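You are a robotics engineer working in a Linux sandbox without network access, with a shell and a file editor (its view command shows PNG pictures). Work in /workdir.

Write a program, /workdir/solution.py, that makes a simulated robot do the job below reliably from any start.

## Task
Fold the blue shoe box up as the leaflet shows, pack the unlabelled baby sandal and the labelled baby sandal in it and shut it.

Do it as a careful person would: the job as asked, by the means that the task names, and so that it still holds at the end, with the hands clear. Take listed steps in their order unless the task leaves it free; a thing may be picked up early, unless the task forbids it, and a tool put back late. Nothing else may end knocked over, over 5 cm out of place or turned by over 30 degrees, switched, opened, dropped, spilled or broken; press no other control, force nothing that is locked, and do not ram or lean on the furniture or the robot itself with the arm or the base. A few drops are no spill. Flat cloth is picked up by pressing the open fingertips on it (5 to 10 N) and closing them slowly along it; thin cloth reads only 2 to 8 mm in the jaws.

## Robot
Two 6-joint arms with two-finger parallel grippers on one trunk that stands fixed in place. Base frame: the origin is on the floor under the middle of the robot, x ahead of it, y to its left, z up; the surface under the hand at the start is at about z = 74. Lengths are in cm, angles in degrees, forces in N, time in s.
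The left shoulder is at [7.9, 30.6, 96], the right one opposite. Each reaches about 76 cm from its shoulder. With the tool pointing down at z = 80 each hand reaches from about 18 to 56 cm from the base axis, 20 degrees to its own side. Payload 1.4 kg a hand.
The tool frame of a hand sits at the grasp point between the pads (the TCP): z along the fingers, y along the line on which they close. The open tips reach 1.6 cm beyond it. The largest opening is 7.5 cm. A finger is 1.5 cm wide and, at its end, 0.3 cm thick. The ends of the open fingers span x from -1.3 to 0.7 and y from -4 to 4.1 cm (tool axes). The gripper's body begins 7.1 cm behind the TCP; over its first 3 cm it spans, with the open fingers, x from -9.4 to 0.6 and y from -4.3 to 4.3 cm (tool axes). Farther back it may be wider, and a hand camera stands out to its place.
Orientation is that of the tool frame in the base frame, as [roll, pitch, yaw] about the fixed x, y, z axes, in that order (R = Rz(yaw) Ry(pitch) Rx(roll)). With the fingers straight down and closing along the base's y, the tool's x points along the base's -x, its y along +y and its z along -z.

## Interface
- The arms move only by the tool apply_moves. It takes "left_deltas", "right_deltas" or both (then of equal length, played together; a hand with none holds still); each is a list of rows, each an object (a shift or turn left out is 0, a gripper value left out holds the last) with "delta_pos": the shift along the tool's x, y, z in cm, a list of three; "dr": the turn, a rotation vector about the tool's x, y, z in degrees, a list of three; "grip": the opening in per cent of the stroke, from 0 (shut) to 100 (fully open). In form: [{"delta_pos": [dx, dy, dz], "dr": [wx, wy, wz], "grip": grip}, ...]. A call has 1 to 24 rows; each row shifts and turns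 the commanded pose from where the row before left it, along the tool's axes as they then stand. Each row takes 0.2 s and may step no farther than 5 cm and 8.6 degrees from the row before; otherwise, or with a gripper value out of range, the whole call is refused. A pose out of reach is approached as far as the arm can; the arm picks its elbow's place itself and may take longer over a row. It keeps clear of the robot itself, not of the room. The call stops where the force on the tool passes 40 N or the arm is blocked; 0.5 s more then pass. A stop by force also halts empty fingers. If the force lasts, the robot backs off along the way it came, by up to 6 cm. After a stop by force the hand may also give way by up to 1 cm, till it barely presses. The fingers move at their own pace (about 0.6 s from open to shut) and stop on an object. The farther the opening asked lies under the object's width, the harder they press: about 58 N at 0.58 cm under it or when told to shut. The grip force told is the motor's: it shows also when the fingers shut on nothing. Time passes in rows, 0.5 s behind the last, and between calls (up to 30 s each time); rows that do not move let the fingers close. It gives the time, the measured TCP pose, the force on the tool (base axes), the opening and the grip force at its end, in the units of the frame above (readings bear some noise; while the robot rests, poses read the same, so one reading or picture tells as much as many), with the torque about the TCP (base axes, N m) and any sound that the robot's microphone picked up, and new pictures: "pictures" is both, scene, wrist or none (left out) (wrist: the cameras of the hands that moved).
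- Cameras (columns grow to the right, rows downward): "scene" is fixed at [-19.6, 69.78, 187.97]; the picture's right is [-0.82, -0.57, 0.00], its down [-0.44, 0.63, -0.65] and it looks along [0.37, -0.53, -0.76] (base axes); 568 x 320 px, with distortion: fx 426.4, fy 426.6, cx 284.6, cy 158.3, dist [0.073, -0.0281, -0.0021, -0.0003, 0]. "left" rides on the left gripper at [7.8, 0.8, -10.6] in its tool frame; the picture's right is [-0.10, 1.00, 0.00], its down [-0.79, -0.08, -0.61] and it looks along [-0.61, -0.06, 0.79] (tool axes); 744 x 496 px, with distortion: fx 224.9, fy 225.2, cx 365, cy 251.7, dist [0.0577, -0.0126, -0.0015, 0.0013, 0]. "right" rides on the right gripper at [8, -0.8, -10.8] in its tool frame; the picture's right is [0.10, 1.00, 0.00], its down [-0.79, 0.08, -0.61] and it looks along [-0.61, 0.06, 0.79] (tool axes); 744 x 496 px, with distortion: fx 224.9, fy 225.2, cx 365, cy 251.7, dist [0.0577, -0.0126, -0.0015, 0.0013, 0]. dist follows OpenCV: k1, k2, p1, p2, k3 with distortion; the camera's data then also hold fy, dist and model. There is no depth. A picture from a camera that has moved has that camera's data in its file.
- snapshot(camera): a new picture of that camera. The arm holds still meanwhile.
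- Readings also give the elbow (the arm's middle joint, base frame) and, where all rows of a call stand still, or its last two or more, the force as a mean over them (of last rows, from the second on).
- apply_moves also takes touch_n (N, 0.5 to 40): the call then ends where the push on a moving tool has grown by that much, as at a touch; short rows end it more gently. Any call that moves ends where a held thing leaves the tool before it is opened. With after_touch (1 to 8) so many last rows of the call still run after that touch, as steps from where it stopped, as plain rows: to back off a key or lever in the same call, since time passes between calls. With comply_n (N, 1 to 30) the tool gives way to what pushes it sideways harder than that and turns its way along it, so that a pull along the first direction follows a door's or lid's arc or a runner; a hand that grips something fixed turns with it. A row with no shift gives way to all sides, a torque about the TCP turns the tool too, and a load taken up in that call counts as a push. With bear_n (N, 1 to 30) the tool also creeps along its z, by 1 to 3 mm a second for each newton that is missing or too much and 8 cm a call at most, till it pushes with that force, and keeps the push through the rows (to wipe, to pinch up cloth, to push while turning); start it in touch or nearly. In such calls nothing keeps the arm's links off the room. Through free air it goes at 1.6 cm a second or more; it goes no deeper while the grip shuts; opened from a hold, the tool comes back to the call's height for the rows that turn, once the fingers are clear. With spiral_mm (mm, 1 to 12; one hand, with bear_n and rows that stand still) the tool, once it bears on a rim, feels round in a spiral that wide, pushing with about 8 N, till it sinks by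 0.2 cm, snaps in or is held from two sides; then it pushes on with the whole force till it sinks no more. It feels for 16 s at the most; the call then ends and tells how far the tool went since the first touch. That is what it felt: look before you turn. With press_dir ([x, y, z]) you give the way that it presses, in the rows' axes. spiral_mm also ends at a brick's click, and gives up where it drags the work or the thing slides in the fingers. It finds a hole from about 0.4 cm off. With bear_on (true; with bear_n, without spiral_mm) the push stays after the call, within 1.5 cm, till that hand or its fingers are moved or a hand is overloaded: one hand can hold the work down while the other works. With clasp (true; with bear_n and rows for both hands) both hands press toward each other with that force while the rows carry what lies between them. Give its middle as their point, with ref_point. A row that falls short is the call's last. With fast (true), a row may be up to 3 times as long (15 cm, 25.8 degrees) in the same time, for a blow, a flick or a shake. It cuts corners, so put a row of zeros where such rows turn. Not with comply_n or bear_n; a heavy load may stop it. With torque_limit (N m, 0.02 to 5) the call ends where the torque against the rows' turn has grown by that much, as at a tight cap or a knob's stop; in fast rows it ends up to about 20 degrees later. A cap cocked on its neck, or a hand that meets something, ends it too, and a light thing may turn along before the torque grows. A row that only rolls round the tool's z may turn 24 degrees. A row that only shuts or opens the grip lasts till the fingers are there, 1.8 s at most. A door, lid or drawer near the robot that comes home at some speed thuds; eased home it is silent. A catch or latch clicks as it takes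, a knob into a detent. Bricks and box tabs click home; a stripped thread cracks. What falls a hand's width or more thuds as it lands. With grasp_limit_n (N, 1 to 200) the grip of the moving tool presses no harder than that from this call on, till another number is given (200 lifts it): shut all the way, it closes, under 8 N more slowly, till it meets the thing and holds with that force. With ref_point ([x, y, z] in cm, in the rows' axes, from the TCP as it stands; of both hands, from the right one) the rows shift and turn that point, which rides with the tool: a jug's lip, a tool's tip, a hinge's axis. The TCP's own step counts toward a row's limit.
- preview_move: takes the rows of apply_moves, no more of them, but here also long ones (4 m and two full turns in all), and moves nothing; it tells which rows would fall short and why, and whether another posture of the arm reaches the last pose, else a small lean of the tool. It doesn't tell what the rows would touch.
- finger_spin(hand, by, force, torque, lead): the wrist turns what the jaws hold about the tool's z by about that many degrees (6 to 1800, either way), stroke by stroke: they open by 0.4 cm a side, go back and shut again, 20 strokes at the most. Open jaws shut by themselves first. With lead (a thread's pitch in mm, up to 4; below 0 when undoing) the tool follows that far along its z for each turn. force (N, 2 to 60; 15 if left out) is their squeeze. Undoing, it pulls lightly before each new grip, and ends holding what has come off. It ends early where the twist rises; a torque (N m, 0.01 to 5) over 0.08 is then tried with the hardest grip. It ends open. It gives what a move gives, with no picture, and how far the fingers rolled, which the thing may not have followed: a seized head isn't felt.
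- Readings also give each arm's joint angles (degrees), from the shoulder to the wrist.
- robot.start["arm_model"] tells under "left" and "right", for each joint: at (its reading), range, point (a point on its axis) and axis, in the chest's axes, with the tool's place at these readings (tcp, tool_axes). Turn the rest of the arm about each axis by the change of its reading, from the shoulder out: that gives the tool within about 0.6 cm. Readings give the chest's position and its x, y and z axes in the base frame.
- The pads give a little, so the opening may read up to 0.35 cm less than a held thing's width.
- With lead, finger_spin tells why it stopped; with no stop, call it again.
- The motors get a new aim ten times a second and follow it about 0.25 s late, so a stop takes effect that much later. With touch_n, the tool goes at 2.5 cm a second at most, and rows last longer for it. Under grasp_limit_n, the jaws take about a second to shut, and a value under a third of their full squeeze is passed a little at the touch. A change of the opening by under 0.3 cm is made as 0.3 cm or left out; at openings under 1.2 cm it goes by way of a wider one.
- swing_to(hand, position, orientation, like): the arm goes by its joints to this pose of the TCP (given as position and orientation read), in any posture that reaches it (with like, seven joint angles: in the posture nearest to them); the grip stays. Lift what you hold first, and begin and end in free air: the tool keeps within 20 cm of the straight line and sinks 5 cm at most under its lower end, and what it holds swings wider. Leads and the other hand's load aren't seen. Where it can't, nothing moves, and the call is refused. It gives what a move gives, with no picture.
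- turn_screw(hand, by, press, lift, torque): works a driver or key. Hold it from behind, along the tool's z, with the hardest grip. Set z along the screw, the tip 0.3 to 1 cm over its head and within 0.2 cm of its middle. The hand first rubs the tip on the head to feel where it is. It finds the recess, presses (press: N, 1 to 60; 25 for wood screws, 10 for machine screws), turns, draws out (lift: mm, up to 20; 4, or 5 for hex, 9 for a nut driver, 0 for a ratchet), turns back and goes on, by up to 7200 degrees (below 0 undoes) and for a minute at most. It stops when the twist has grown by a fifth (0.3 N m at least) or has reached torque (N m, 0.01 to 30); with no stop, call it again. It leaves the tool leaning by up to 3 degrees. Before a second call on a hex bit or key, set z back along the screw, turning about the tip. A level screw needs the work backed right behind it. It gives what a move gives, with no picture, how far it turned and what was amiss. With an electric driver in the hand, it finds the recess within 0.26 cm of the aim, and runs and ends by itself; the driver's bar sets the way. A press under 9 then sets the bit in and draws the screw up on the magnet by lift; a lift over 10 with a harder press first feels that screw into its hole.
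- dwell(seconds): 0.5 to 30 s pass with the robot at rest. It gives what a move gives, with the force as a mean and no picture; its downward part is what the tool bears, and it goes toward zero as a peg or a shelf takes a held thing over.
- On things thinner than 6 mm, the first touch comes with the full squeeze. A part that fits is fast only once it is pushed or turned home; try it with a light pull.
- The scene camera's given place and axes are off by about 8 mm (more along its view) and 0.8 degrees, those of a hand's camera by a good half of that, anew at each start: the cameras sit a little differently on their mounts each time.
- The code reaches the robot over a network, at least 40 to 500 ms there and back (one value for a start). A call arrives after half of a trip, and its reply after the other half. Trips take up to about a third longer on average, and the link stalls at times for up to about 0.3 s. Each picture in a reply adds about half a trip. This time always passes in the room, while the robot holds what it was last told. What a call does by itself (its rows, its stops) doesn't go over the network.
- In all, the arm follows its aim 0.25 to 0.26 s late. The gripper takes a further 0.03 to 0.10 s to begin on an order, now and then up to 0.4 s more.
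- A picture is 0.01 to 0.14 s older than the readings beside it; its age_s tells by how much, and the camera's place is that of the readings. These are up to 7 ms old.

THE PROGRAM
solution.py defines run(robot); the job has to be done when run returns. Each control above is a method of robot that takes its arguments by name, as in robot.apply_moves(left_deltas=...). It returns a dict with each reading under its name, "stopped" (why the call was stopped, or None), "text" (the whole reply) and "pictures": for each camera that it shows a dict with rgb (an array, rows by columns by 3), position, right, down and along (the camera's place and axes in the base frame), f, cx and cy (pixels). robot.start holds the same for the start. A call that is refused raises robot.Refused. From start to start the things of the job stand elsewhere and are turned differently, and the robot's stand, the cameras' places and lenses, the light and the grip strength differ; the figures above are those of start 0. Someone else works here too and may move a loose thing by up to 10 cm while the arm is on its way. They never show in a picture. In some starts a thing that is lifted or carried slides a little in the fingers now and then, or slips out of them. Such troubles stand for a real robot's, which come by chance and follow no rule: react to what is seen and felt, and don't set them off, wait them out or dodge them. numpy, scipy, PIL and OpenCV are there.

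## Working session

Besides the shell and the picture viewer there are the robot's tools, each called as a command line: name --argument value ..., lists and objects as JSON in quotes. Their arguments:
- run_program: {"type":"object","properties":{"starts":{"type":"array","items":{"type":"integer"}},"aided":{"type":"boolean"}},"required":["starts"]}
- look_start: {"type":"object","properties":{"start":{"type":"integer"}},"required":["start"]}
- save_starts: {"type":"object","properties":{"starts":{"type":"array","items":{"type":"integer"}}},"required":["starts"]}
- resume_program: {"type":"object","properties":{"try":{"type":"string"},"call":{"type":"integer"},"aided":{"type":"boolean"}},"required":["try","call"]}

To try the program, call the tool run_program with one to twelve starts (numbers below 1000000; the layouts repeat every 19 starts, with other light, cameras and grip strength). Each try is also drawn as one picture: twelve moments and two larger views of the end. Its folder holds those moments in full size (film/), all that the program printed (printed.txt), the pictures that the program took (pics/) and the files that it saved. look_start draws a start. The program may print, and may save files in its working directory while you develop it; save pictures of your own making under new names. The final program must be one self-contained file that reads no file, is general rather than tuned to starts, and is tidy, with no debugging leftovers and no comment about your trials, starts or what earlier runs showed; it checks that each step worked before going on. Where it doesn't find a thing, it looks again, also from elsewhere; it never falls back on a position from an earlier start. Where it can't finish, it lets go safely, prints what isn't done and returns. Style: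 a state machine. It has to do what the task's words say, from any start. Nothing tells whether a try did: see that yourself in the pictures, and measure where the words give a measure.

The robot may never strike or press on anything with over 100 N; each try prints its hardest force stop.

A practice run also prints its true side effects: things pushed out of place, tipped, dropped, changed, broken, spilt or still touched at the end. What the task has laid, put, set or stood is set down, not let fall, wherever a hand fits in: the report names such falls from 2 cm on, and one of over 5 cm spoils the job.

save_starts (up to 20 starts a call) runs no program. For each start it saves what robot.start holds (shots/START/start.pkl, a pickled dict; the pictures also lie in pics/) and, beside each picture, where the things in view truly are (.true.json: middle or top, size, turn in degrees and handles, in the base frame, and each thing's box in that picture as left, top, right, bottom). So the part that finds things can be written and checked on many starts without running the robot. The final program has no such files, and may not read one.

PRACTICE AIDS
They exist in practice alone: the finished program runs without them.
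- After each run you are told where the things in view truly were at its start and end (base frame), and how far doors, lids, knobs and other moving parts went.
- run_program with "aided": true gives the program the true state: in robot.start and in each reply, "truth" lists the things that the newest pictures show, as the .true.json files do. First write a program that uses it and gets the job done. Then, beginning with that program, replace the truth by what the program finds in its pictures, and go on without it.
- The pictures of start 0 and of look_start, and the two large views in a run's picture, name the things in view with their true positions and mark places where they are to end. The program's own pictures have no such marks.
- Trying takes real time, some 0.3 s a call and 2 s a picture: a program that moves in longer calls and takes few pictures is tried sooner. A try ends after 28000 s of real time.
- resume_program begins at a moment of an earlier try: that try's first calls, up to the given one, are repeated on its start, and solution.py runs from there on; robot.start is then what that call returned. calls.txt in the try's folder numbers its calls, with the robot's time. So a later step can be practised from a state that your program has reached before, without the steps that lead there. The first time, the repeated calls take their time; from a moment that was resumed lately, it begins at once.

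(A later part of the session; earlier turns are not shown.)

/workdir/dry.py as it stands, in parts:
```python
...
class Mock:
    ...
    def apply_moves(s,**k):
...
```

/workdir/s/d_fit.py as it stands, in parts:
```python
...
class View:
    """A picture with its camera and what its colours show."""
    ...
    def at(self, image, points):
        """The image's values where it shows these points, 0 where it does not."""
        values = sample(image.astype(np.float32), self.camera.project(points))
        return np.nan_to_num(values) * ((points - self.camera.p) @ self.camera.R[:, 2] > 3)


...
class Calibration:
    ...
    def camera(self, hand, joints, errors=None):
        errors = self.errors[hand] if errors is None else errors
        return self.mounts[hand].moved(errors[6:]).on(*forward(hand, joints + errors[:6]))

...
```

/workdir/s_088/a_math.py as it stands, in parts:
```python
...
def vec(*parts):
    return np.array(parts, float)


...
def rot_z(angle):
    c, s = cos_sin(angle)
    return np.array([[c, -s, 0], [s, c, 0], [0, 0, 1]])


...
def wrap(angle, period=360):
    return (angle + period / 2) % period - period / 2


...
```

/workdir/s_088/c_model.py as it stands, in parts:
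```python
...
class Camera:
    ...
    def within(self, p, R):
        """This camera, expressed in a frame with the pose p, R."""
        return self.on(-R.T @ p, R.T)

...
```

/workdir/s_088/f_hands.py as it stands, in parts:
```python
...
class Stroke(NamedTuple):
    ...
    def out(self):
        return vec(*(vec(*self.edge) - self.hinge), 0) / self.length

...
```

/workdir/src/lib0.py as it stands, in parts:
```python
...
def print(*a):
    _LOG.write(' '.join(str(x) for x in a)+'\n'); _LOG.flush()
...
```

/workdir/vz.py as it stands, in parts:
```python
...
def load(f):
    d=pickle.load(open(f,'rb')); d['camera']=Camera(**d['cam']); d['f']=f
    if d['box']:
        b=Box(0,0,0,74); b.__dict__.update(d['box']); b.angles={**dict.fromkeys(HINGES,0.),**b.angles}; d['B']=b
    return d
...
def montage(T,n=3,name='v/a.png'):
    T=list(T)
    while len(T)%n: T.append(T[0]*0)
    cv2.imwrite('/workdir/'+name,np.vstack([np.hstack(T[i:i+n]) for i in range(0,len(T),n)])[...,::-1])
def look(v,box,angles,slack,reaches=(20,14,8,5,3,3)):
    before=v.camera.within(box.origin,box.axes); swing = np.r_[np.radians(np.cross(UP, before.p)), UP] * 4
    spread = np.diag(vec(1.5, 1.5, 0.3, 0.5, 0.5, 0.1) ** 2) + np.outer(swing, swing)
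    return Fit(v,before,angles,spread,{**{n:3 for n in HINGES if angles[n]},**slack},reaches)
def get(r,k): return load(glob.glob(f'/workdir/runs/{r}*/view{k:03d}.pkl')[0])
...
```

View /workdir/v/a.png

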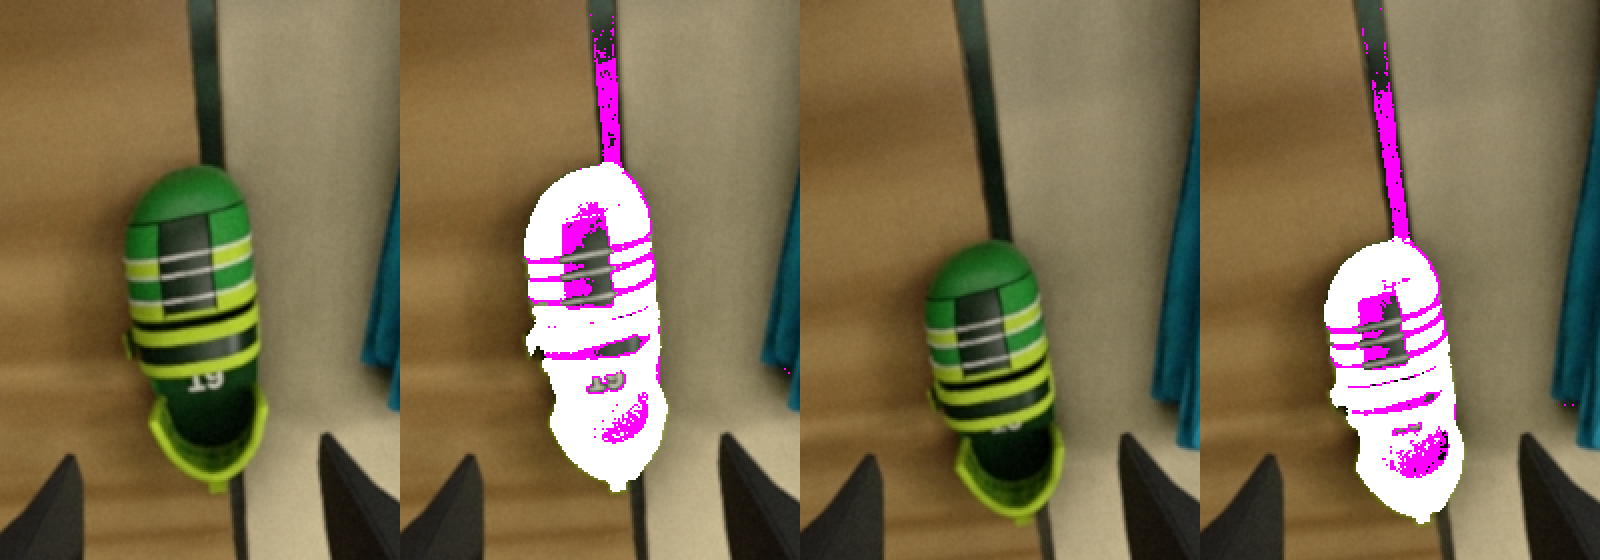

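```bash
cd /workdir; awk '$2>96 && $2<110' runs/090_start13/calls.txt | cut -c1-200; awk '$2>946 && $2<965' runs/090_start12/calls.txt | cut -c1-200; ls runs/090_start13 runs/090_start13/film | grep -v view; grep -h -i -E "thud|left the tool" runs/08[3-9]*/log.txt runs/090*/log.txt | grep -vE "lock_front|roll_front" | cut -c1-200
```

```text
55 97.0 s apply_moves
56 99.0 s apply_moves
57 101.2 s apply_moves
58 102.7 s apply_moves
59 104.7 s apply_moves
60 106.5 s apply_moves
61 106.6 s snapshot
62 109.1 s apply_moves
63 109.2 s snapshot
411 947.8 s apply_moves
412 947.8 s snapshot
413 950.8 s apply_moves
414 952.7 s apply_moves
415 954.3 s apply_moves
416 955.4 s apply_moves
417 957.2 s apply_moves
418 960.0 s apply_moves
419 960.8 s swing_to
420 963.7 s apply_moves
421 963.8 s snapshot
runs/090_start13:
ajar_far5.ck
ajar_front10.ck
ajar_near7.ck
back12.ck
calibrate2.ck
calls.txt
ears8.ck
far_side4.ck
film
film.png
flap14.ck
front9.ck
lay_out3.ck
log.txt
near_side6.ck
pack15.ck
pics
printed.txt
rolled11.ck
search1.ck
shut16.ck
shut17.ck
shut18.ck
solution.py
wings13.ck

runs/090_start13/film:
00_0s.png
01_36s.png
02_75s.png
03_115s.png
04_164s.png
05_236s.png
06_383s.png
07_539s.png
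08_703s.png
09_824s.png
10_899s.png
11_947s.png
!! KEY 980.0 heard thud go_home:1062
!! STOP 954.3 stopped in row 3 (right hand): the held thing left the tool; the commanded pose is now the measured one [] set_down:1568<stow:1628<pack:1845
!! KEY 963.7 heard thud hover:1088
!! KEY 106.5 heard thud scout:1517
```

```bash
cd /workdir; cat > t.py <<'E'
from vz import *
ims=[]
for r,k in (('090_start12',61),('090_start12',56),('090_start13',55),('090_start13',50)):
    d=get(r,k); print(d['where']); ims.append(d['rgb'])
montage(ims,2)
for n,t in d['things'].items():
    if 'sandal' in n: print(t)
E
python3 t.py
```

```text
look:1004<stow:1625<pack:1845
look:1004<stow:1625<pack:1845
look:1004<stow:1625<pack:1845
look:1004<stow:1625<pack:1845
{'name': 'unlabelled baby sandal', 'centre': [45.9, -8.5, 85.8], 'size': [6.6, 14.5, 5.2], 'yaw': 68.0, 'tilt': 9, 'foot_top_z': [82.0, 89.6]}
{'name': 'labelled baby sandal', 'centre': [41.0, -51.7, 76.6], 'size': [6.6, 14.5, 5.2], 'yaw': -90.0, 'tilt': 0, 'foot_top_z': [74.0, 79.2]}
```

View /workdir/v/a.png

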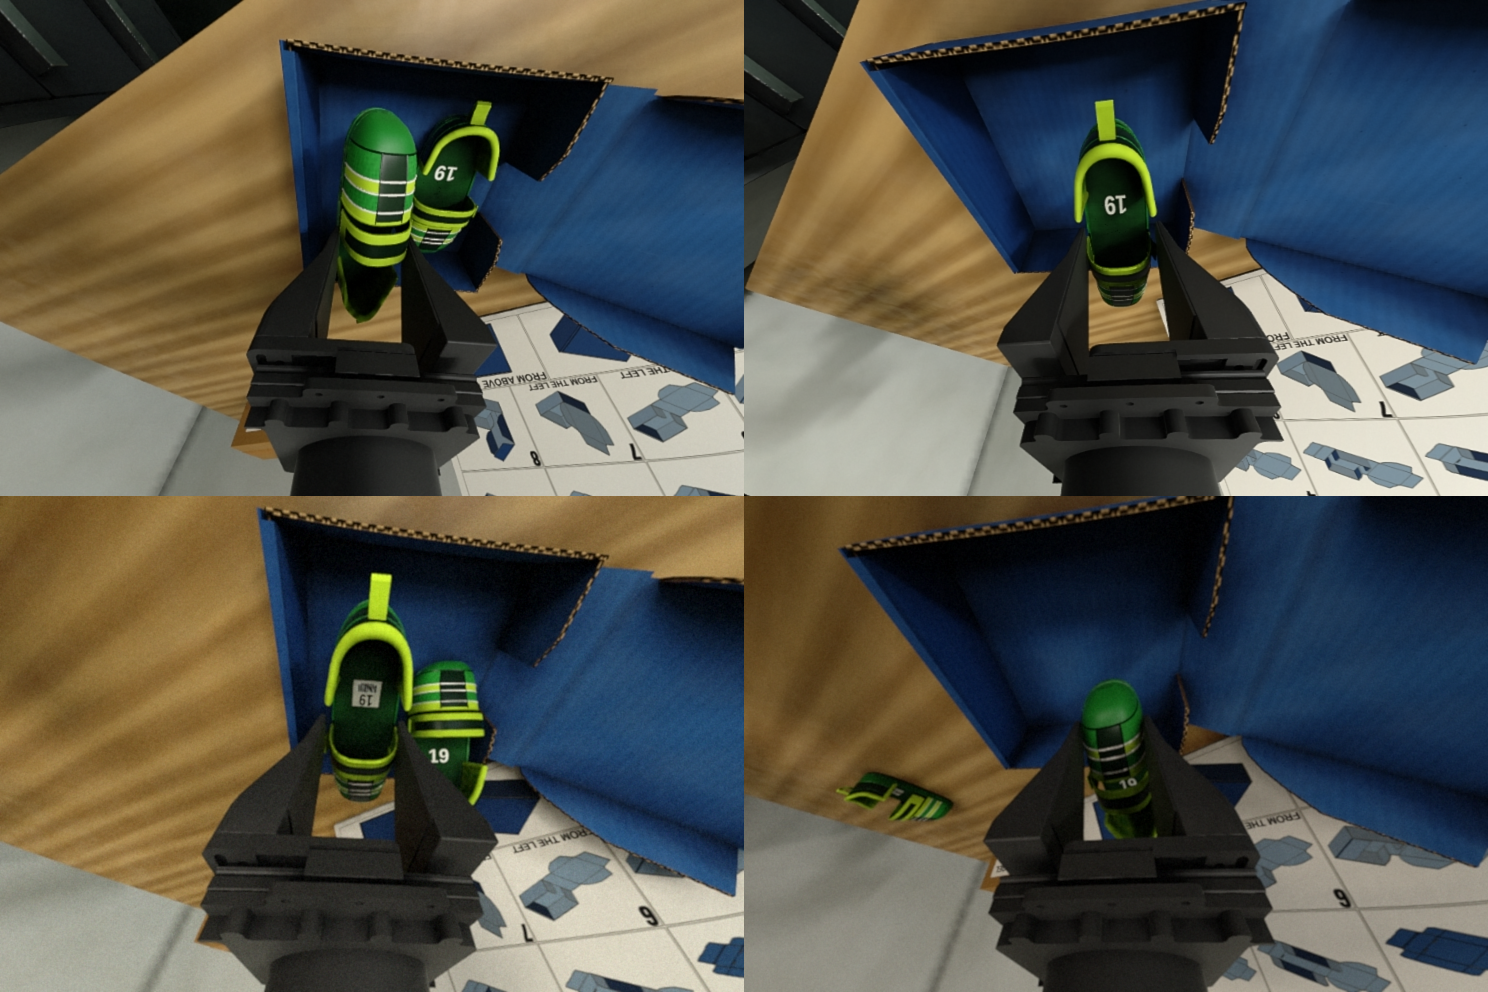

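```bash
cd /workdir; sed -n '/CHECKPOINT pack/,$p' runs/085_start4/log.txt | cut -c1-200 | head -24; cat > solution.py <<'E'
import cv2, numpy as np
def run(robot):
    ims=[]
    def rep(tag,r):
        t=[t for t in r.get('truth',[]) if t['name']=='labelled baby sandal']
        print(tag, r['time'], r['right_position'], r['right_width'], r['right_grip_force'], r['stopped'], r.get('heard'), [(x['centre'],x['tilt'],x['yaw']) for x in t])
        if 'right' in r.get('pictures',{}): ims.append(r['pictures']['right']['rgb'][40:400,220:520])
    rep('a',robot.apply_moves(right_deltas=[{}],pictures='wrist'))
    rep('open',robot.apply_moves(right_deltas=[{'grip':85.3}]*3,grasp_limit_n=200,pictures='wrist'))
    for d in (1,2,3,3):
        rep('up',robot.apply_moves(right_deltas=[{'delta_pos':[0,0,-d]}],pictures='wrist'))
    cv2.imwrite('seq.png',np.hstack(ims)[...,::-1])
E
```

```text
CHECKPOINT pack15 807.0 
look 46 r 810.9 246/6 e0.8   | dA FWi=4 FL=4 IW=-10 WT=10 NBE=5 box (38.9 -9.4 -30.1) err (0.3 0.5 2.9)
## contents [] 810.9 r (39.0 -8.9 15.0) lag (0.0 -0.0 0.0) w 7.51 (38.6 -9.9 -33.0 0.0) U(39.6 32.5 2.6 0.0 0.0) L(56.4 -47.2 2.6 75.0 0.0)
## sandal [37.8 34.5 74. ] -1 a77 820.6 l (37.3 35.0 13.4) lag (0.6 -0.3 -0.9) w 7.45 (38.6 -9.9 -33.0 0.0) U(39.6 32.5 2.6 0.0 0.0) L(56.4 -47.2 2.6 75.0 0.0)
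## around 824.0 l (37.1 35.2 3.2) lag (1.0 -0.3 -1.4) w 7.45 (38.6 -9.9 -33.0 0.0) U(39.6 32.5 2.6 0.0 0.0) L(56.4 -47.2 2.6 75.0 0.0)
## lifted 829.4 l (37.1 35.2 10.9) lag (1.0 -0.2 -0.4) w 3.73 (38.6 -9.9 -33.0 0.0) U(39.6 33.5 10.7 -1.0 8.0) L(56.4 -47.2 2.6 75.0 0.0)
look 50 l 838.4 281/11 e0.7   | dA FWi=4 FL=4 IW=-10 WT=10 NBE=5 box (43.5 -13.5 -18.3) err (0.8 1.2 1.7)
## down 841.8 l (44.8 -9.9 6.9) lag (-0.7 0.5 -5.8) w 3.92 (46.6 -18.0 -13.0 0.0) U(44.7 -11.8 5.9 -24.0 38.0) L(56.4 -47.2 2.6 75.0 0.0)
## TROUBLE PACK: a sandal meets something on its way down 844.1 (46.1 -17.5 -14.0 1.0) FWi=86 FL=68 NFE=90 L=3 IW=100 NW=86 FBE=88 NS=89 WT=80 FW=90 NBE=83 BW=26 FS=89 FFE=90
   at set_down:1535 < stow:1597 < pack:1810 < work:1867
## down 851.6 l (35.1 35.0 6.0) lag (2.7 0.3 -4.5) w 3.67 (46.1 -17.4 -14.0 0.0) U(37.1 33.3 5.4 -5.0 35.0) L(56.4 -47.2 2.6 75.0 0.0)
CHECKPOINT pack16 862.8 lost
look 51 r 865.8 421/42 e0.6  1.60(48.0 -16.0 -12.0) 1.54(48.0 -16.0 -18.0) | dA FL=5 IW=-9 WT=11 FFE=-5 box (47.2 -16.4 -11.8) err (1.1 1.0 2.2)
look 52 r 874.3 261/1 e0.8   | dA FWi=5 FL=12 IW=-10 WT=10 NBE=8 box (47.0 -16.6 -11.5) err (0.9 0.8 2.5)
## contents [] 874.3 r (47.0 -16.4 15.2) lag (0.2 0.1 -0.2) w 7.51 (46.1 -17.4 -14.0 0.0) U(34.8 27.9 2.6 -23.0 0.0) L(56.4 -47.2 2.6 75.0 0.0)
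## sandal [33.4 29.8 74. ] 156 a78 885.0 l (34.3 29.3 12.4) lag (-0.1 0.1 0.1) w 7.51 (46.1 -17.4 -14.0 0.0) U(34.8 27.9 2.6 -23.0 0.0) L(56.4 -47.2 2.6 75.0 0.0)
## around 888.3 l (33.5 29.8 2.0) lag (-0.1 -0.0 -0.2) w 7.51 (46.1 -17.4 -14.0 0.0) U(34.8 27.9 2.6 -23.0 0.0) L(56.4 -47.2 2.6 75.0 0.0)
## lifted 893.0 l (33.2 29.8 10.2) lag (0.2 0.0 0.2) w 4.43 (46.1 -17.4 -14.0 0.0) U(34.7 28.5 10.7 -20.0 0.0) L(56.4 -47.2 2.6 75.0 0.0)
look 56 l 901.9 315/12 e0.6   | dA FWi=5 FL=12 IW=-10 WT=10 NBE=8 BW=-5 box (52.7 -20.0 4.8) err (1.2 1.6 2.8)
## down 905.5 l (54.2 -18.3 6.4) lag (-2.3 3.2 -6.1) w 4.35 (57.2 -24.9 14.0 16.0) U(53.2 -19.8 6.6 -9.0 42.0) L(56.4 -47.2 2.6 75.0 0.0)
## TROUBLE PACK: a sandal meets something on its way down 907.8 (55.1 -23.1 10.0 0.0) FWi=86 FL=61 NFE=90 L=2 IW=100 NW=86 FBE=88 NS=89 WT=79 FW=90 NBE=78 BW=16 FS=89 FFE=90
   at set_down:1535 < stow:1597 < pack:1810 < work:1867
## down 914.8 l (31.7 30.4 2.1) lag (1.6 -0.8 -0.6) w 4.32 (55.1 -23.1 10.0 0.0) U(33.4 29.1 3.1 -24.0 10.0) L(56.4 -47.2 2.6 75.0 0.0)
CHECKPOINT pack17 926.6 lost
```

resume_program --try "090_start13" --call 57 --aided true

```text
start 13: the program ran to its end; ended at 107 s after 6 calls; force stops 0; side effects: none; picture: runs/091_start13/film.png
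truly, at the start (base frame, cm): blue shoe box middle [36.5, -8.3, 74.1], turned -9.0 degrees; unlabelled baby sandal middle [31.1, 33.9, 76.6], turned 117.0 degrees; blue shoe box inside top [36.5, -8.1, 74.2], turned -9.0 degrees; labelled baby sandal middle [47.8, -47.5, 76.6], turned -140.0 degrees; folded child t-shirt middle [35.1, 55.8, 79.1], turned -90.0 degrees; folded child t-shirt middle [35.3, 56.5, 77.1], turned -89.0 degrees; folded child t-shirt middle [34.1, 55.9, 75.0], turned -91.0 degrees; blue shoe box lid flap middle [42.1, 27.2, 74.1], turned to 0.0 degrees (shut 90.0, open 0.0); blue shoe box inner wall middle [33.5, -27.6, 74.1], turned to -0.0 degrees (shut 90.0, open 0.0); blue shoe box left lid wing middle [29.7, 17.9, 74.1], turned to -0.0 degrees (shut 90.0, open 0.0); blue shoe box wall top middle [34.0, -24.1, 74.1], turned to -0.0 degrees (shut 90.0, open 0.0); blue shoe box lid middle [40.3, 15.8, 74.1], turned to -0.0 degrees (shut 90.0, open 0.0); blue shoe box front wall middle [34.6, -20.5, 74.1], turned to -0.0 degrees (shut 90.0, open 0.0); blue shoe box left front ear middle [22.9, -18.0, 74.1], turned to -0.0 degrees (shut 90.0, open 0.0); blue shoe box right lid wing middle [51.1, 14.5, 74.1], turned to 0.0 degrees (shut 90.0, open 0.0); blue shoe box right front ear middle [46.5, -21.7, 74.1], turned to -0.0 degrees (shut 90.0, open 0.0)
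truly, at the end (base frame, cm): blue shoe box middle [36.5, -8.3, 74.1], turned -9.0 degrees; unlabelled baby sandal middle [40.9, 38.1, 76.6], turned 92.0 degrees; blue shoe box inside top [36.5, -8.1, 74.2], turned -9.0 degrees; labelled baby sandal middle [40.4, -51.5, 76.6], turned -91.0 degrees; folded child t-shirt middle [35.1, 55.8, 79.1], turned -90.0 degrees; folded child t-shirt middle [35.3, 56.5, 77.1], turned -89.0 degrees; folded child t-shirt middle [34.1, 55.9, 75.0], turned -91.0 degrees; blue shoe box lid flap middle [42.1, 27.2, 74.1], turned to 0.0 degrees (shut 90.0, open 0.0); blue shoe box inner wall middle [33.5, -27.6, 74.1], turned to -0.0 degrees (shut 90.0, open 0.0); blue shoe box left lid wing middle [29.7, 17.9, 74.1], turned to -0.0 degrees (shut 90.0, open 0.0); blue shoe box wall top middle [34.0, -24.1, 74.1], turned to -0.0 degrees (shut 90.0, open 0.0); blue shoe box lid middle [40.3, 15.8, 74.1], turned to -0.0 degrees (shut 90.0, open 0.0); blue shoe box right front ear middle [46.5, -21.7, 74.1], turned to -0.0 degrees (shut 90.0, open 0.0); blue shoe box front wall middle [34.6, -20.5, 74.1], turned to -0.0 degrees (shut 90.0, open 0.0); pack of drying sachets middle [73.5, -56.0, 79.0], turned -95.0 degrees; blue shoe box right lid wing middle [51.1, 14.5, 74.1], turned to 0.0 degrees (shut 90.0, open 0.0)
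truly, parts that move: blue shoe box lid flap turns from 90 (shut) to 0 (open) degrees: 0 at the start, 0 to 0 on the way, 0 at the end; blue shoe box inner wall turns from 90 (shut) to 0 (open) degrees: -0 at the start, -0 to -0 on the way, -0 at the end; blue shoe box left lid wing turns from 90 (shut) to 0 (open) degrees: -0 at the start, -0 to -0 on the way, -0 at the end; blue shoe box wall top turns from 90 (shut) to 0 (open) degrees: -0 at the start, -0 to -0 on the way, -0 at the end; blue shoe box lid turns from 90 (shut) to 0 (open) degrees: -0 at the start, -0 to -0 on the way, -0 at the end; blue shoe box front wall turns from 90 (shut) to 0 (open) degrees: -0 at the start, -0 to -0 on the way, -0 at the end; blue shoe box left front ear turns from 90 (shut) to 0 (open) degrees: -0 at the start, -0 to -0 on the way, -0 at the end; blue shoe box right lid wing turns from 90 (shut) to 0 (open) degrees: 0 at the start, 0 to 0 on the way, 0 at the end
a 102.1 [40.47, -52.13, 77.56] 4.44 20.6 None None [([40.7, -51.7, 76.6], 0, -91.0)]
open 103.6 [40.41, -52.06, 77.42] 6.36 0.2 None None [([40.7, -51.7, 76.6], 0, -91.0)]
up 104.5 [40.15, -51.92, 77.6] 6.36 0.3 None None [([40.6, -51.6, 76.6], 0, -91.0)]
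up 105.4 [40.07, -51.9, 79.52] 6.36 0.0 None None [([40.4, -51.5, 76.6], 0, -91.0)]
up 106.4 [40.13, -51.77, 82.63] 6.36 0.0 None None [([40.4, -51.5, 76.6], 0, -91.0)]
up 107.3 [40.19, -51.85, 85.57] 6.36 0.1 None None [([40.4, -51.5, 76.6], 0, -91.0)]
```

View /workdir/runs/091_start13/seq.png

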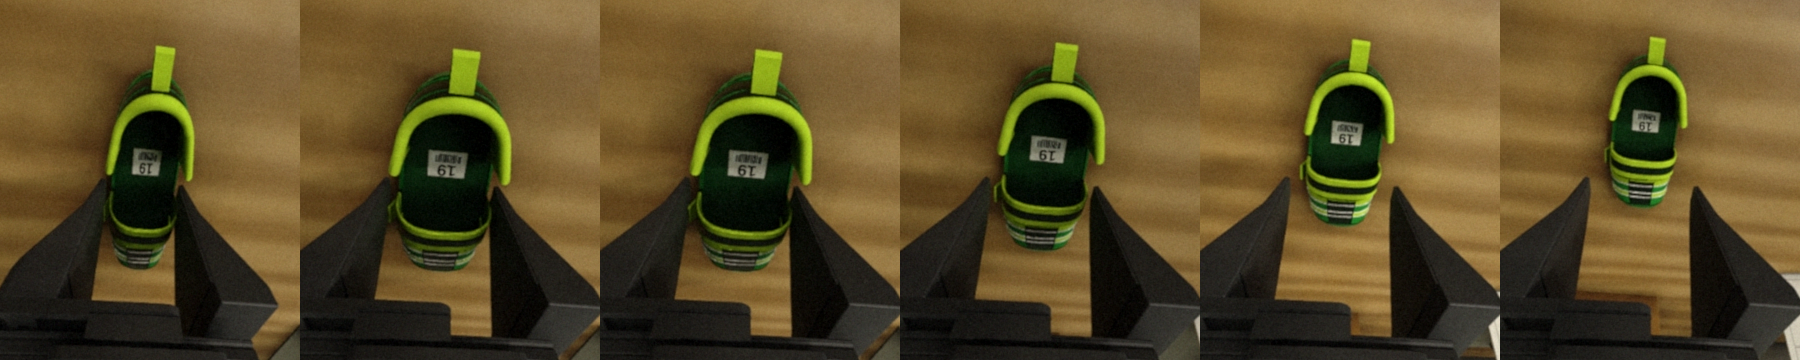

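```bash
cd /workdir; cat > t.py <<'E'
from vz import *
rows=[];ims=[]
for f in sorted(glob.glob('runs/*/view*.pkl')):
    if int(f.split('/')[1][:3])<70: continue
    d=pickle.load(open(f,'rb'))
    if 'stow' not in d.get('where','') or not d['where'].startswith('look'): continue
    d=load(f); v=View(d['rgb'],d['camera']); p,R,w=d['pose'][d['hand']]
    xs=np.arange(-14,14,0.1); out=[]
    for y in (-1.3,1.3):
        pts=p+np.column_stack([xs,0*xs+y,0*xs+0.6])@R.T
        m=v.at(v.lime,pts[None])[0]>0.5
        out.append((xs[m].min(),xs[m].max()) if m.any() else (0,0))
    name=('unlabelled' if (d['hand']=='left')!=d['mirrored'] else 'labelled')+' baby sandal'
    t=d['things'].get(name); s=''
    if t:
        m=-1 if d['mirrored'] else 1
        c=vec(t['centre'][0],m*t['centre'][1],t['centre'][2]); tb=d['true']
        fit=look(v,d['B'],d['B'].angles,{'back wall':5,'lid':5})
        cl=rot_z(-tb[2])@(c-vec(tb[0],tb[1],74.0))
        cam=v.camera.within(p,R)  # camera in tool
        ct=cam.p+cam.R@fit.camera.R.T@(cl-fit.camera.p)
        s='true in tool %s tilt %s rel yaw %.0f'%(ct,t['tilt'],wrap(m*(t['yaw']+90)-tb[2]))
    print(f[5:30],d['hand'][0],w,np.array(out).ravel(),s)
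E
python3 t.py
```

```text
071_start15/view022.pkl l 4.4 [-4.   5.1 -3.6  4.9] true in tool [-0.2 -0.1  0.7] tilt 9 rel yaw -2
071_start15/view027.pkl r 4.48 [-8.4  6.3 -6.7  5.8] true in tool [-0.5 -0.3  0.6] tilt 1 rel yaw 178
073_start0/view021.pkl l 4.47 [-5.7  5.5 -6.7  6.7] true in tool [-0.5  0.   0.9] tilt 9 rel yaw -178
073_start0/view026.pkl r 4.42 [-4.7  4.9 -6.1  5.4] true in tool [ 0.5 -0.3  0.6] tilt 0 rel yaw 1
077_start6/view050.pkl l 3.91 [-3.3  4.8 -5.   4.3] true in tool [-0.6  0.1  1.6] tilt 3 rel yaw 1
077_start6/view055.pkl r 4.45 [-4.2  5.1 -6.   5.5] true in tool [ 0.2 -0.2  0.6] tilt 0 rel yaw 1
077_start8/view043.pkl l 4.52 [-3.   5.9 -2.3  5.5] true in tool [0.9 5.9 0.4] tilt 16 rel yaw -10
077_start8/view050.pkl l 4.09 [-2.6  5.  -2.4  5.7] true in tool [-0.1  0.1  1.4] tilt 15 rel yaw -5
077_start8/view055.pkl r 4.45 [-4.5  4.9 -6.1  5.2] true in tool [ 0.2 -0.3  0.7] tilt 3 rel yaw 0
085_start1/view050.pkl l 3.94 [-5.   5.  -5.5  6.1] true in tool [-1.2 -0.2  2.1] tilt 1 rel yaw 172
085_start1/view055.pkl r 4.49 [-8.8  6.2 -7.   5.5] true in tool [-0.8 -0.5  0.6] tilt 1 rel yaw 176
085_start3/view054.pkl l 4.39 [-5.8  5.3 -4.1  4.8] true in tool [-0.1 -0.2  0.8] tilt 9 rel yaw 0
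085_start3/view059.pkl r 4.46 [-8.   6.7 -6.4  5.8] true in tool [-0.5 -0.3  0.7] tilt 1 rel yaw 176
085_start4/view050.pkl l 3.92 [-6.2  4.8 -6.8  5.8] true in tool [-1.3 -0.2  1.8] tilt 9 rel yaw 170
085_start4/view056.pkl l 4.43 [-5.3  6.1 -7.6  6.2] true in tool [-0.4  0.2  1. ] tilt 26 rel yaw 166
085_start4/view063.pkl l 4.43 [-5.3  5.6 -6.4  6.5] true in tool [-0.3  3.7 -3.3] tilt 45 rel yaw 157
085_start5/view055.pkl l 4.48 [-6.1  5.6 -7.3  6.6] true in tool [-0.6  0.   0.7] tilt 9 rel yaw -177
085_start5/view060.pkl r 4.41 [-3.9  5.  -5.4  5.3] true in tool [ 0.2 -0.2  1.1] tilt 3 rel yaw 2
086_start4/view050.pkl l 3.67 [-4.8  5.5 -4.6  6.4] true in tool [-0.4  0.8  1.6] tilt 8 rel yaw -179
086_start4/view056.pkl r 4.35 [-6.1  7.  -7.8  5.3] true in tool [-0.3 -0.2  0.7] tilt 7 rel yaw -175
086_start5/view050.pkl l 4.48 [-6.1  5.5 -7.4  6.6] true in tool [-0.6  0.   0.7] tilt 9 rel yaw -177
086_start5/view055.pkl r 4.39 [-4.2  5.  -5.6  5.5] true in tool [ 0.2 -0.2  0.8] tilt 4 rel yaw 1
086_start7/view048.pkl l 4.41 [-6.1  5.2 -3.8  4.7] true in tool [-0.1 -0.1  0.6] tilt 11 rel yaw -1
086_start7/view053.pkl r 3.99 [-5.6  4.  -7.1  4.2] true in tool [-0.7 -0.4  0.7] tilt 0 rel yaw 1
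086_start9/view045.pkl l 4.38 [-5.8  5.2 -4.2  4.7] true in tool [-0.1 -0.3  0.8] tilt 9 rel yaw -1
086_start9/view050.pkl r 4.41 [-7.8  6.5 -6.8  5.5] true in tool [-0.6 -0.4  0.7] tilt 0 rel yaw 177
090_start10/view047.pkl l 4.32 [-5.6  5.8 -5.1  6.2] true in tool [-0.9 -0.1  0.7] tilt 17 rel yaw -180
090_start10/view052.pkl r 4.48 [-7.5  6.7 -6.9  5.6] true in tool [-0.4 -0.3  0.6] tilt 0 rel yaw 179
090_start12/view056.pkl l 4.42 [-5.7  5.2 -4.1  4.8] true in tool [-0.2 -0.2  0.9] tilt 9 rel yaw -1
090_start12/view061.pkl r 4.3 [-6.3  6.9 -6.1  5.9] true in tool [-0.4  0.   1.1] tilt 18 rel yaw 176
090_start13/view050.pkl l 3.84 [ -9.3   2.  -10.8   2.5] true in tool [-5.1  0.3  0.7] tilt 9 rel yaw -172
090_start13/view055.pkl r 4.44 [-4.2  5.2 -5.7  5.6] true in tool [ 0.4 -0.3  0.9] tilt 1 rel yaw 2
```

```bash
cd /workdir; grep -E "^## (down|around)" runs/07[1-9]*/log.txt runs/08*/log.txt runs/090*/log.txt | grep -E "down" | sed -E 's/runs.//; s/.log.txt:## down//' | cut -c1-170; grep -hE "^## around" runs/08[5-9]*/log.txt runs/090*/log.txt | cut -c1-75
```

```text
071_start15 899.9 l (41.7 -5.8 2.4) lag (-0.6 0.4 -1.0) w 4.4 (39.5 -9.6 -32.0 0.0) U(41.8 -6.6 2.9 -33.0 0.0) L(40.3 -51.4 2.6 -1.0 0.0)
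071_start15 937.7 r (37.8 -11.8 2.1) lag (-0.1 -0.2 -0.4) w 4.48 (39.5 -9.6 -32.0 0.0) U(41.8 -6.6 2.9 -33.0 0.0) L(38.1 -12.7 2.9 -35.0 1.0)
072_start0 79.0 l (38.1 34.0 2.3) lag (-0.2 0.0 -0.6) w 4.42 (31.4 -10.7 16.0 0.0) U(37.7 33.9 2.7 2.0 1.0) L(31.6 -47.9 2.6 -8.0 0.0)
072_start0 114.3 r (42.0 -52.1 2.3) lag (-0.1 0.3 -0.7) w 4.44 (31.4 -10.7 16.0 0.0) U(37.7 33.9 2.6 2.0 0.0) L(41.5 -51.7 2.6 -1.0 0.0)
072_start2 69.7 r (60.4 -35.9 2.4) lag (-0.9 0.3 -1.1) w 4.48 (51.6 4.5 18.0 0.0) U(60.1 -37.1 2.8 -6.0 1.0) L(35.8 53.9 2.6 -59.0 0.0)
072_start6 76.0 l (38.1 34.1 2.5) lag (-0.1 -0.2 -1.0) w 3.72 (38.1 -13.6 -28.0 0.0) U(38.4 32.6 2.8 3.0 3.0) L(43.8 -46.7 2.6 -27.0 0.0)
072_start6 109.8 r (40.0 -52.0 2.1) lag (-0.2 0.1 -0.8) w 4.41 (38.1 -13.6 -28.0 0.0) U(38.4 33.1 2.6 4.0 0.0) L(40.1 -51.7 2.7 3.0 2.0)
073_start0 946.9 l (41.4 -6.0 2.5) lag (-0.4 0.4 -1.3) w 4.44 (38.8 -8.6 -29.0 0.0) U(41.1 -5.7 2.9 -27.0 0.0) L(41.5 -51.6 2.6 0.0 0.0)
073_start0 986.2 r (37.4 -11.8 2.0) lag (-0.0 -0.3 -0.5) w 4.42 (38.9 -8.6 -29.0 0.0) U(41.1 -5.5 2.9 -30.0 0.0) L(36.9 -11.2 2.9 -28.0 0.0)
077_start2 112.7 r (63.0 -34.0 2.5) lag (-1.5 0.5 -1.6) w 4.38 (51.6 4.5 18.0 0.0) U(63.2 -34.0 3.2 5.0 7.0) L(35.8 53.9 2.6 -59.0 0.0)
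077_start6 75.3 l (38.0 34.1 2.0) lag (-0.0 -0.2 -0.4) w 4.45 (38.1 -13.6 -28.0 0.0) U(39.0 33.0 2.6 -2.0 0.0) L(43.8 -46.7 2.6 -27.0 0.0)
077_start6 108.3 r (40.0 -52.0 2.1) lag (-0.2 0.1 -0.7) w 4.41 (38.1 -13.6 -28.0 0.0) U(39.0 32.8 2.6 -3.0 0.0) L(38.8 -52.3 2.6 -2.0 0.0)
077_start6 969.9 l (40.5 -4.5 3.3) lag (0.9 -0.3 -1.9) w 3.88 (39.0 -9.7 -31.0 0.0) U(40.8 -5.6 3.0 -30.0 1.0) L(38.8 -52.2 2.6 -2.0 0.0)
077_start6 1010.2 r (37.7 -11.9 2.3) lag (0.1 -0.3 -0.6) w 4.45 (39.1 -9.8 -31.0 0.0) U(40.9 -5.7 2.9 -30.0 0.0) L(37.3 -12.4 2.9 -30.0 0.0)
077_start8 787.3 l (63.3 19.8 2.2) lag (-0.7 -0.3 -1.3) w 4.52 (37.7 -15.1 -22.0 0.0) U(61.9 20.9 2.7 -31.0 0.0) L(53.5 -50.7 2.6 41.0 0.0)
077_start8 853.0 l (40.3 -14.8 3.5) lag (-0.7 0.4 -2.3) w 4.09 (38.8 -17.7 -20.0 0.0) U(40.2 -13.6 3.2 -25.0 15.0) L(53.5 -50.7 2.6 41.0 0.0)
077_start8 891.5 r (37.3 -21.1 2.4) lag (-0.2 -0.2 -0.6) w 4.45 (38.9 -17.4 -20.0 0.0) U(39.9 -13.5 2.9 -28.0 0.0) L(37.7 -20.4 3.0 -20.0 2.0)
085_start1 69.4 l (38.1 34.0 2.7) lag (-0.2 0.1 -1.2) w 3.63 (40.9 -13.0 20.0 0.0) U(39.1 34.3 2.8 0.0 2.0) L(39.4 -45.1 2.6 10.0 0.0)
085_start1 96.0 r (40.1 -52.0 2.1) lag (-0.2 0.2 -0.8) w 4.45 (40.9 -13.0 20.0 0.0) U(38.9 32.9 2.6 0.0 0.0) L(40.1 -52.0 2.6 -4.0 0.0)
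085_start1 811.3 l (42.9 -7.6 3.4) lag (0.5 -0.2 -2.2) w 3.94 (42.4 -12.6 -23.0 0.0) U(43.9 -8.6 3.0 -23.0 2.0) L(39.9 -51.7 2.6 -3.0 0.0)
085_start1 845.8 r (41.1 -15.4 2.0) lag (0.1 -0.3 -0.4) w 4.49 (42.4 -12.6 -23.0 0.0) U(43.7 -8.6 2.9 -25.0 0.0) L(41.6 -15.9 2.9 -27.0 1.0)
085_start3 83.2 l (38.1 34.0 2.0) lag (-0.2 0.0 -0.4) w 4.42 (51.7 -16.1 18.0 0.0) U(38.3 34.1 2.6 1.0 0.0) L(46.1 -45.6 2.6 29.0 0.0)
085_start3 119.1 r (40.1 -52.0 2.1) lag (-0.1 0.2 -0.7) w 4.46 (51.7 -16.1 18.0 0.0) U(38.3 34.0 2.6 1.0 0.0) L(41.3 -51.9 2.6 -4.0 0.0)
085_start3 987.1 l (41.7 -5.8 2.6) lag (-0.6 0.2 -1.2) w 4.39 (39.7 -8.7 -30.0 0.0) U(41.9 -5.6 2.9 -29.0 1.0) L(41.0 -51.7 2.6 -2.0 0.0)
085_start3 1030.7 r (37.8 -11.8 2.3) lag (-0.2 -0.3 -0.5) w 4.46 (39.7 -8.7 -30.0 0.0) U(41.9 -5.4 2.9 -30.0 0.0) L(38.5 -11.9 2.9 -33.0 1.0)
085_start4 70.3 l (38.1 34.0 1.7) lag (-0.1 0.1 -0.3) w 4.43 (39.3 -14.2 29.0 0.0) U(39.9 32.5 2.6 1.0 0.0) L(56.4 -47.2 2.6 75.0 0.0)
085_start4 841.8 l (44.8 -9.9 6.9) lag (-0.7 0.5 -5.8) w 3.92 (46.6 -18.0 -13.0 0.0) U(44.7 -11.8 5.9 -24.0 38.0) L(56.4 -47.2 2.6 75.0 0.0)
085_start4 851.6 l (35.1 35.0 6.0) lag (2.7 0.3 -4.5) w 3.67 (46.1 -17.4 -14.0 0.0) U(37.1 33.3 5.4 -5.0 35.0) L(56.4 -47.2 2.6 75.0 0.0)
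085_start4 905.5 l (54.2 -18.3 6.4) lag (-2.3 3.2 -6.1) w 4.35 (57.2 -24.9 14.0 16.0) U(53.2 -19.8 6.6 -9.0 42.0) L(56.4 -47.2 2.6 75.0 0.0)
085_start4 914.8 l (31.7 30.4 2.1) lag (1.6 -0.8 -0.6) w 4.32 (55.1 -23.1 10.0 0.0) U(33.4 29.1 3.1 -24.0 10.0) L(56.4 -47.2 2.6 75.0 0.0)
085_start4 972.1 l (58.7 -19.0 4.2) lag (-0.7 2.2 -4.5) w 4.4 (61.4 -29.7 25.0 0.0) U(57.8 -19.6 3.9 15.0 50.0) L(56.7 -47.9 2.6 70.0 0.0)
085_start5 66.4 l (38.1 34.0 2.1) lag (-0.1 -0.0 -0.5) w 4.45 (47.9 -10.7 9.0 0.0) U(38.6 34.4 2.7 2.0 1.0) L(57.0 -44.5 2.6 -7.0 0.0)
085_start5 94.1 r (40.1 -51.9 2.1) lag (-0.2 0.1 -0.7) w 4.43 (47.9 -10.7 9.0 0.0) U(38.4 34.3 2.6 2.0 0.0) L(41.7 -51.7 2.6 3.0 1.0)
085_start5 861.2 l (42.1 -6.3 2.6) lag (-0.5 0.4 -1.2) w 4.45 (40.2 -9.0 -29.0 0.0) U(42.7 -6.1 2.9 -27.0 1.0) L(41.7 -51.7 2.6 3.0 0.0)
085_start5 894.7 r (37.9 -12.0 2.8) lag (-0.1 -0.3 -1.1) w 4.41 (40.2 -9.0 -29.0 0.0) U(42.4 -5.7 2.9 -30.0 0.0) L(38.5 -11.7 3.0 -27.0 3.0)
086_start4 67.7 l (38.1 34.0 1.9) lag (-0.2 0.1 -0.4) w 4.43 (39.3 -14.2 29.0 0.0) U(39.7 32.5 2.6 2.0 0.0) L(56.4 -47.2 2.6 75.0 0.0)
086_start4 853.3 l (41.4 -5.8 3.2) lag (-0.6 0.4 -2.0) w 3.7 (38.6 -9.8 -32.0 0.0) U(41.7 -6.4 3.1 -31.0 0.0) L(56.4 -47.2 2.6 75.0 0.0)
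086_start4 901.7 r (37.3 -12.2 2.5) lag (-0.0 -0.4 -0.9) w 4.35 (38.3 -10.2 -32.0 0.0) U(41.0 -7.2 2.9 -32.0 0.0) L(36.9 -12.9 3.3 -27.0 8.0)
086_start5 66.0 l (38.0 34.0 2.0) lag (-0.1 -0.0 -0.4) w 4.45 (47.9 -10.7 9.0 0.0) U(38.3 34.4 2.7 2.0 1.0) L(57.0 -44.5 2.6 -7.0 0.0)
086_start5 93.9 r (40.0 -51.9 2.2) lag (-0.1 0.1 -0.8) w 4.45 (47.9 -10.7 9.0 0.0) U(38.3 34.4 2.6 3.0 0.0) L(41.7 -51.6 2.7 3.0 2.0)
086_start5 814.0 l (41.7 -6.0 2.7) lag (-0.4 0.4 -1.2) w 4.48 (39.9 -8.8 -29.0 0.0) U(42.2 -5.8 2.9 -26.0 0.0) L(41.6 -51.5 2.6 3.0 0.0)
086_start5 848.2 r (37.8 -11.9 2.6) lag (-0.1 -0.3 -0.9) w 4.39 (39.9 -8.8 -29.0 0.0) U(42.1 -5.7 2.9 -30.0 0.0) L(38.3 -11.5 3.1 -28.0 4.0)
086_start7 76.2 r (40.1 -52.1 1.9) lag (-0.1 0.3 -0.5) w 4.44 (38.4 -13.8 26.0 0.0) U(38.9 36.6 2.6 -16.0 0.0) L(43.1 -50.4 2.6 3.0 0.0)
086_start7 830.5 l (41.9 -5.9 2.3) lag (-0.4 0.3 -0.9) w 4.41 (41.1 -7.9 -28.0 0.0) U(43.0 -4.7 2.9 -28.0 0.0) L(43.1 -50.2 2.6 3.0 0.0)
086_start7 866.5 r (37.7 -11.8 2.2) lag (-0.1 -0.3 -0.5) w 3.99 (41.1 -7.9 -28.0 0.0) U(43.0 -4.6 2.9 -29.0 0.0) L(40.2 -11.1 2.9 -27.0 0.0)
086_start9 68.3 l (38.2 34.0 2.1) lag (-0.3 -0.1 -0.6) w 4.38 (36.5 -21.4 -8.0 0.0) U(38.6 33.4 2.6 0.0 0.0) L(42.1 -57.1 2.6 19.0 0.0)
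086_start9 772.9 l (41.4 -6.0 2.4) lag (-0.5 0.4 -1.1) w 4.38 (39.6 -9.2 -30.0 0.0) U(41.6 -6.3 2.9 -30.0 1.0) L(42.1 -57.1 2.6 19.0 0.0)
086_start9 809.0 r (37.5 -12.0 2.2) lag (0.0 -0.2 -0.6) w 4.41 (39.6 -9.2 -30.0 0.0) U(41.6 -6.2 2.9 -30.0 0.0) L(38.2 -12.5 2.9 -33.0 0.0)
090_start10 781.2 l (41.2 -5.5 3.4) lag (-0.1 0.2 -2.0) w 4.32 (39.3 -8.2 -29.0 0.0) U(41.7 -5.1 4.0 -27.0 16.0) L(39.8 -48.7 2.6 -1.0 0.0)
090_start10 813.9 r (37.8 -11.8 2.1) lag (0.0 -0.3 -0.4) w 4.48 (39.4 -8.1 -29.0 0.0) U(41.2 -4.7 2.9 -30.0 0.0) L(38.2 -11.2 2.9 -30.0 1.0)
090_start11 71.0 l (38.2 33.9 2.2) lag (-0.3 0.1 -0.6) w 4.45 (44.5 -17.8 14.0 0.0) U(37.2 34.3 2.6 5.0 1.0) L(43.7 -53.9 2.6 -74.0 0.0)
090_start12 62.8 l (38.2 34.1 2.0) lag (-0.3 -0.2 -0.5) w 4.45 (44.3 -12.2 -9.0 0.0) U(38.5 34.0 2.6 1.0 0.0) L(64.2 -45.3 2.6 76.0 0.0)
090_start12 913.7 l (41.5 -6.0 2.6) lag (-0.4 0.3 -1.2) w 4.42 (40.2 -8.7 -29.0 0.0) U(42.2 -5.5 2.9 -29.0 0.0) L(64.2 -45.3 2.6 76.0 0.0)
090_start12 950.8 r (37.9 -12.2 3.2) lag (-0.2 -0.3 -1.4) w 4.3 (40.2 -8.7 -29.0 0.0) U(42.2 -5.5 2.9 -29.0 0.0) L(39.3 -11.5 3.4 -32.0 17.0)
090_start13 71.5 l (40.1 38.1 2.7) lag (-0.1 -0.2 -1.2) w 4.28 (36.5 -8.3 -9.0 0.0) U(41.1 38.3 3.2 2.0 15.0) L(47.8 -47.5 2.6 -50.0 0.0)
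090_start13 101.2 r (40.2 -52.0 2.0) lag (-0.3 0.1 -0.6) w 4.44 (36.5 -8.3 -9.0 0.0) U(40.9 38.1 2.6 2.0 0.0) L(40.7 -51.8 2.6 -1.0 0.0)
090_start13 788.1 l (42.8 -5.9 3.8) lag (-1.3 -0.1 -2.3) w 3.76 (40.9 -9.9 -35.0 0.0) U(46.5 -8.2 6.6 -32.0 37.0) L(41.0 -51.7 2.6 0.0 0.0)
090_start13 824.0 r (38.8 -12.4 2.5) lag (-0.1 -0.4 -0.7) w 4.44 (40.9 -9.9 -35.0 0.0) U(46.5 -8.5 6.5 -30.0 36.0) L(38.9 -12.4 2.9 -33.0 0.0)
## around 60.2 l (49.4 31.0 2.7) lag (-0.0 0.0 -0.9) w 7.49 (40.9 -13.0 20.
## around 89.8 r (39.4 -45.5 2.1) lag (-0.1 0.1 -0.3) w 7.49 (40.9 -13.0 20
## around 794.9 l (37.4 34.6 3.3) lag (0.9 -0.4 -1.5) w 7.45 (39.6 -9.2 -31
## around 834.9 r (39.9 -51.9 2.1) lag (0.1 0.1 -0.3) w 7.49 (42.4 -12.6 -2
## around 73.3 l (40.6 33.7 2.2) lag (-0.1 0.1 -0.3) w 7.49 (51.7 -16.1 18.
## around 110.3 r (45.2 -46.2 2.3) lag (-0.2 -0.0 -0.3) w 7.49 (51.7 -16.1 
## around 922.9 l (37.4 34.8 4.1) lag (0.9 -0.6 -2.0) w 7.44 (39.9 -8.8 -30
## around 966.9 l (44.4 30.8 2.3) lag (-0.0 -0.1 -0.3) w 7.44 (39.9 -8.8 -3
## around 1017.0 r (39.8 -52.1 2.5) lag (-0.2 0.0 -0.4) w 7.49 (39.7 -8.7 -
## around 62.0 l (48.3 25.3 2.0) lag (-0.0 0.1 -0.2) w 7.51 (39.3 -14.2 29.
## around 824.0 l (37.1 35.2 3.2) lag (1.0 -0.3 -1.4) w 7.45 (38.6 -9.9 -33
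## around 888.3 l (33.5 29.8 2.0) lag (-0.1 -0.0 -0.2) w 7.51 (46.1 -17.4 -
## around 955.0 l (31.8 30.4 2.5) lag (0.1 0.2 -0.7) w 7.51 (55.1 -23.1 10.
## around 59.5 l (30.9 31.4 2.0) lag (0.0 0.2 -0.1) w 7.5 (47.9 -10.7 9.0 0
## around 85.7 r (56.0 -44.9 2.3) lag (0.0 -0.1 -0.5) w 7.5 (47.9 -10.7 9.0
## around 844.2 l (38.0 34.4 2.1) lag (-0.2 0.1 -0.1) w 7.45 (40.2 -9.0 -29
## around 884.2 r (40.0 -51.7 2.3) lag (-0.1 0.0 -0.3) w 7.5 (40.2 -9.0 -29
## around 60.1 l (48.4 25.3 2.0) lag (-0.0 0.1 -0.2) w 7.51 (39.3 -14.2 29.
## around 836.8 l (37.7 34.5 2.6) lag (-0.2 -0.2 -0.8) w 7.45 (38.6 -9.8 -3
## around 888.6 r (59.4 -46.1 2.2) lag (-0.0 -0.1 -0.4) w 7.51 (38.3 -10.2 
## around 58.2 l (31.2 31.6 2.0) lag (-0.1 0.1 -0.1) w 7.5 (47.9 -10.7 9.0 
## around 85.0 r (55.9 -45.1 2.3) lag (0.2 -0.0 -0.4) w 7.5 (47.9 -10.7 9.0
## around 798.7 l (37.8 34.5 2.1) lag (-0.1 -0.0 -0.1) w 7.45 (39.9 -8.9 -2
## around 836.8 r (40.0 -51.5 2.1) lag (-0.2 -0.1 -0.1) w 7.5 (39.9 -8.8 -2
## around 67.8 r (40.6 -49.1 2.1) lag (-0.1 0.1 -0.3) w 7.49 (38.4 -13.8 26
## around 815.2 l (39.0 35.5 2.1) lag (-0.0 -0.0 -0.1) w 7.46 (41.2 -7.9 -2
## around 854.5 r (38.8 -51.0 2.4) lag (-0.1 -0.1 -0.4) w 7.49 (41.1 -7.9 -
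## around 60.3 l (51.5 28.7 2.3) lag (-0.2 -0.2 -0.4) w 7.51 (36.5 -21.4 -8
## around 757.7 l (38.2 33.8 2.1) lag (-0.1 0.1 -0.2) w 7.45 (39.6 -9.2 -30
## around 797.1 r (41.2 -57.5 2.4) lag (-0.1 0.1 -0.5) w 7.51 (39.6 -9.2 -3
## around 766.2 l (63.0 34.5 2.0) lag (0.1 0.1 -0.0) w 7.44 (39.3 -8.2 -29.
## around 803.9 r (38.9 -49.9 2.2) lag (-0.3 -0.2 -0.3) w 7.5 (39.4 -8.1 -2
## around 62.7 l (52.1 24.9 2.4) lag (-0.1 0.2 -0.5) w 7.5 (44.5 -17.8 14.0
## around 55.6 l (46.3 33.5 2.2) lag (-0.1 -0.1 -0.4) w 7.5 (44.3 -12.2 -9.
## around 898.0 l (38.2 33.9 2.3) lag (-0.1 0.0 -0.3) w 7.45 (40.3 -8.7 -29
## around 939.4 r (63.1 -46.4 2.8) lag (-0.0 -0.0 -0.6) w 7.5 (40.2 -8.7 -2
## around 63.4 l (30.0 34.1 2.5) lag (-0.5 0.2 -0.5) w 7.5 (36.5 -8.3 -9.0 
## around 92.8 r (47.6 -47.4 2.3) lag (-0.0 -0.1 -0.4) w 7.5 (36.5 -8.3 -9.
## around 772.5 l (35.3 39.2 2.2) lag (-0.1 -0.2 -0.2) w 7.44 (39.8 -9.2 -3
## around 812.9 r (40.7 -51.5 2.4) lag (-0.3 -0.2 -0.4) w 7.5 (40.9 -9.9 -3
```

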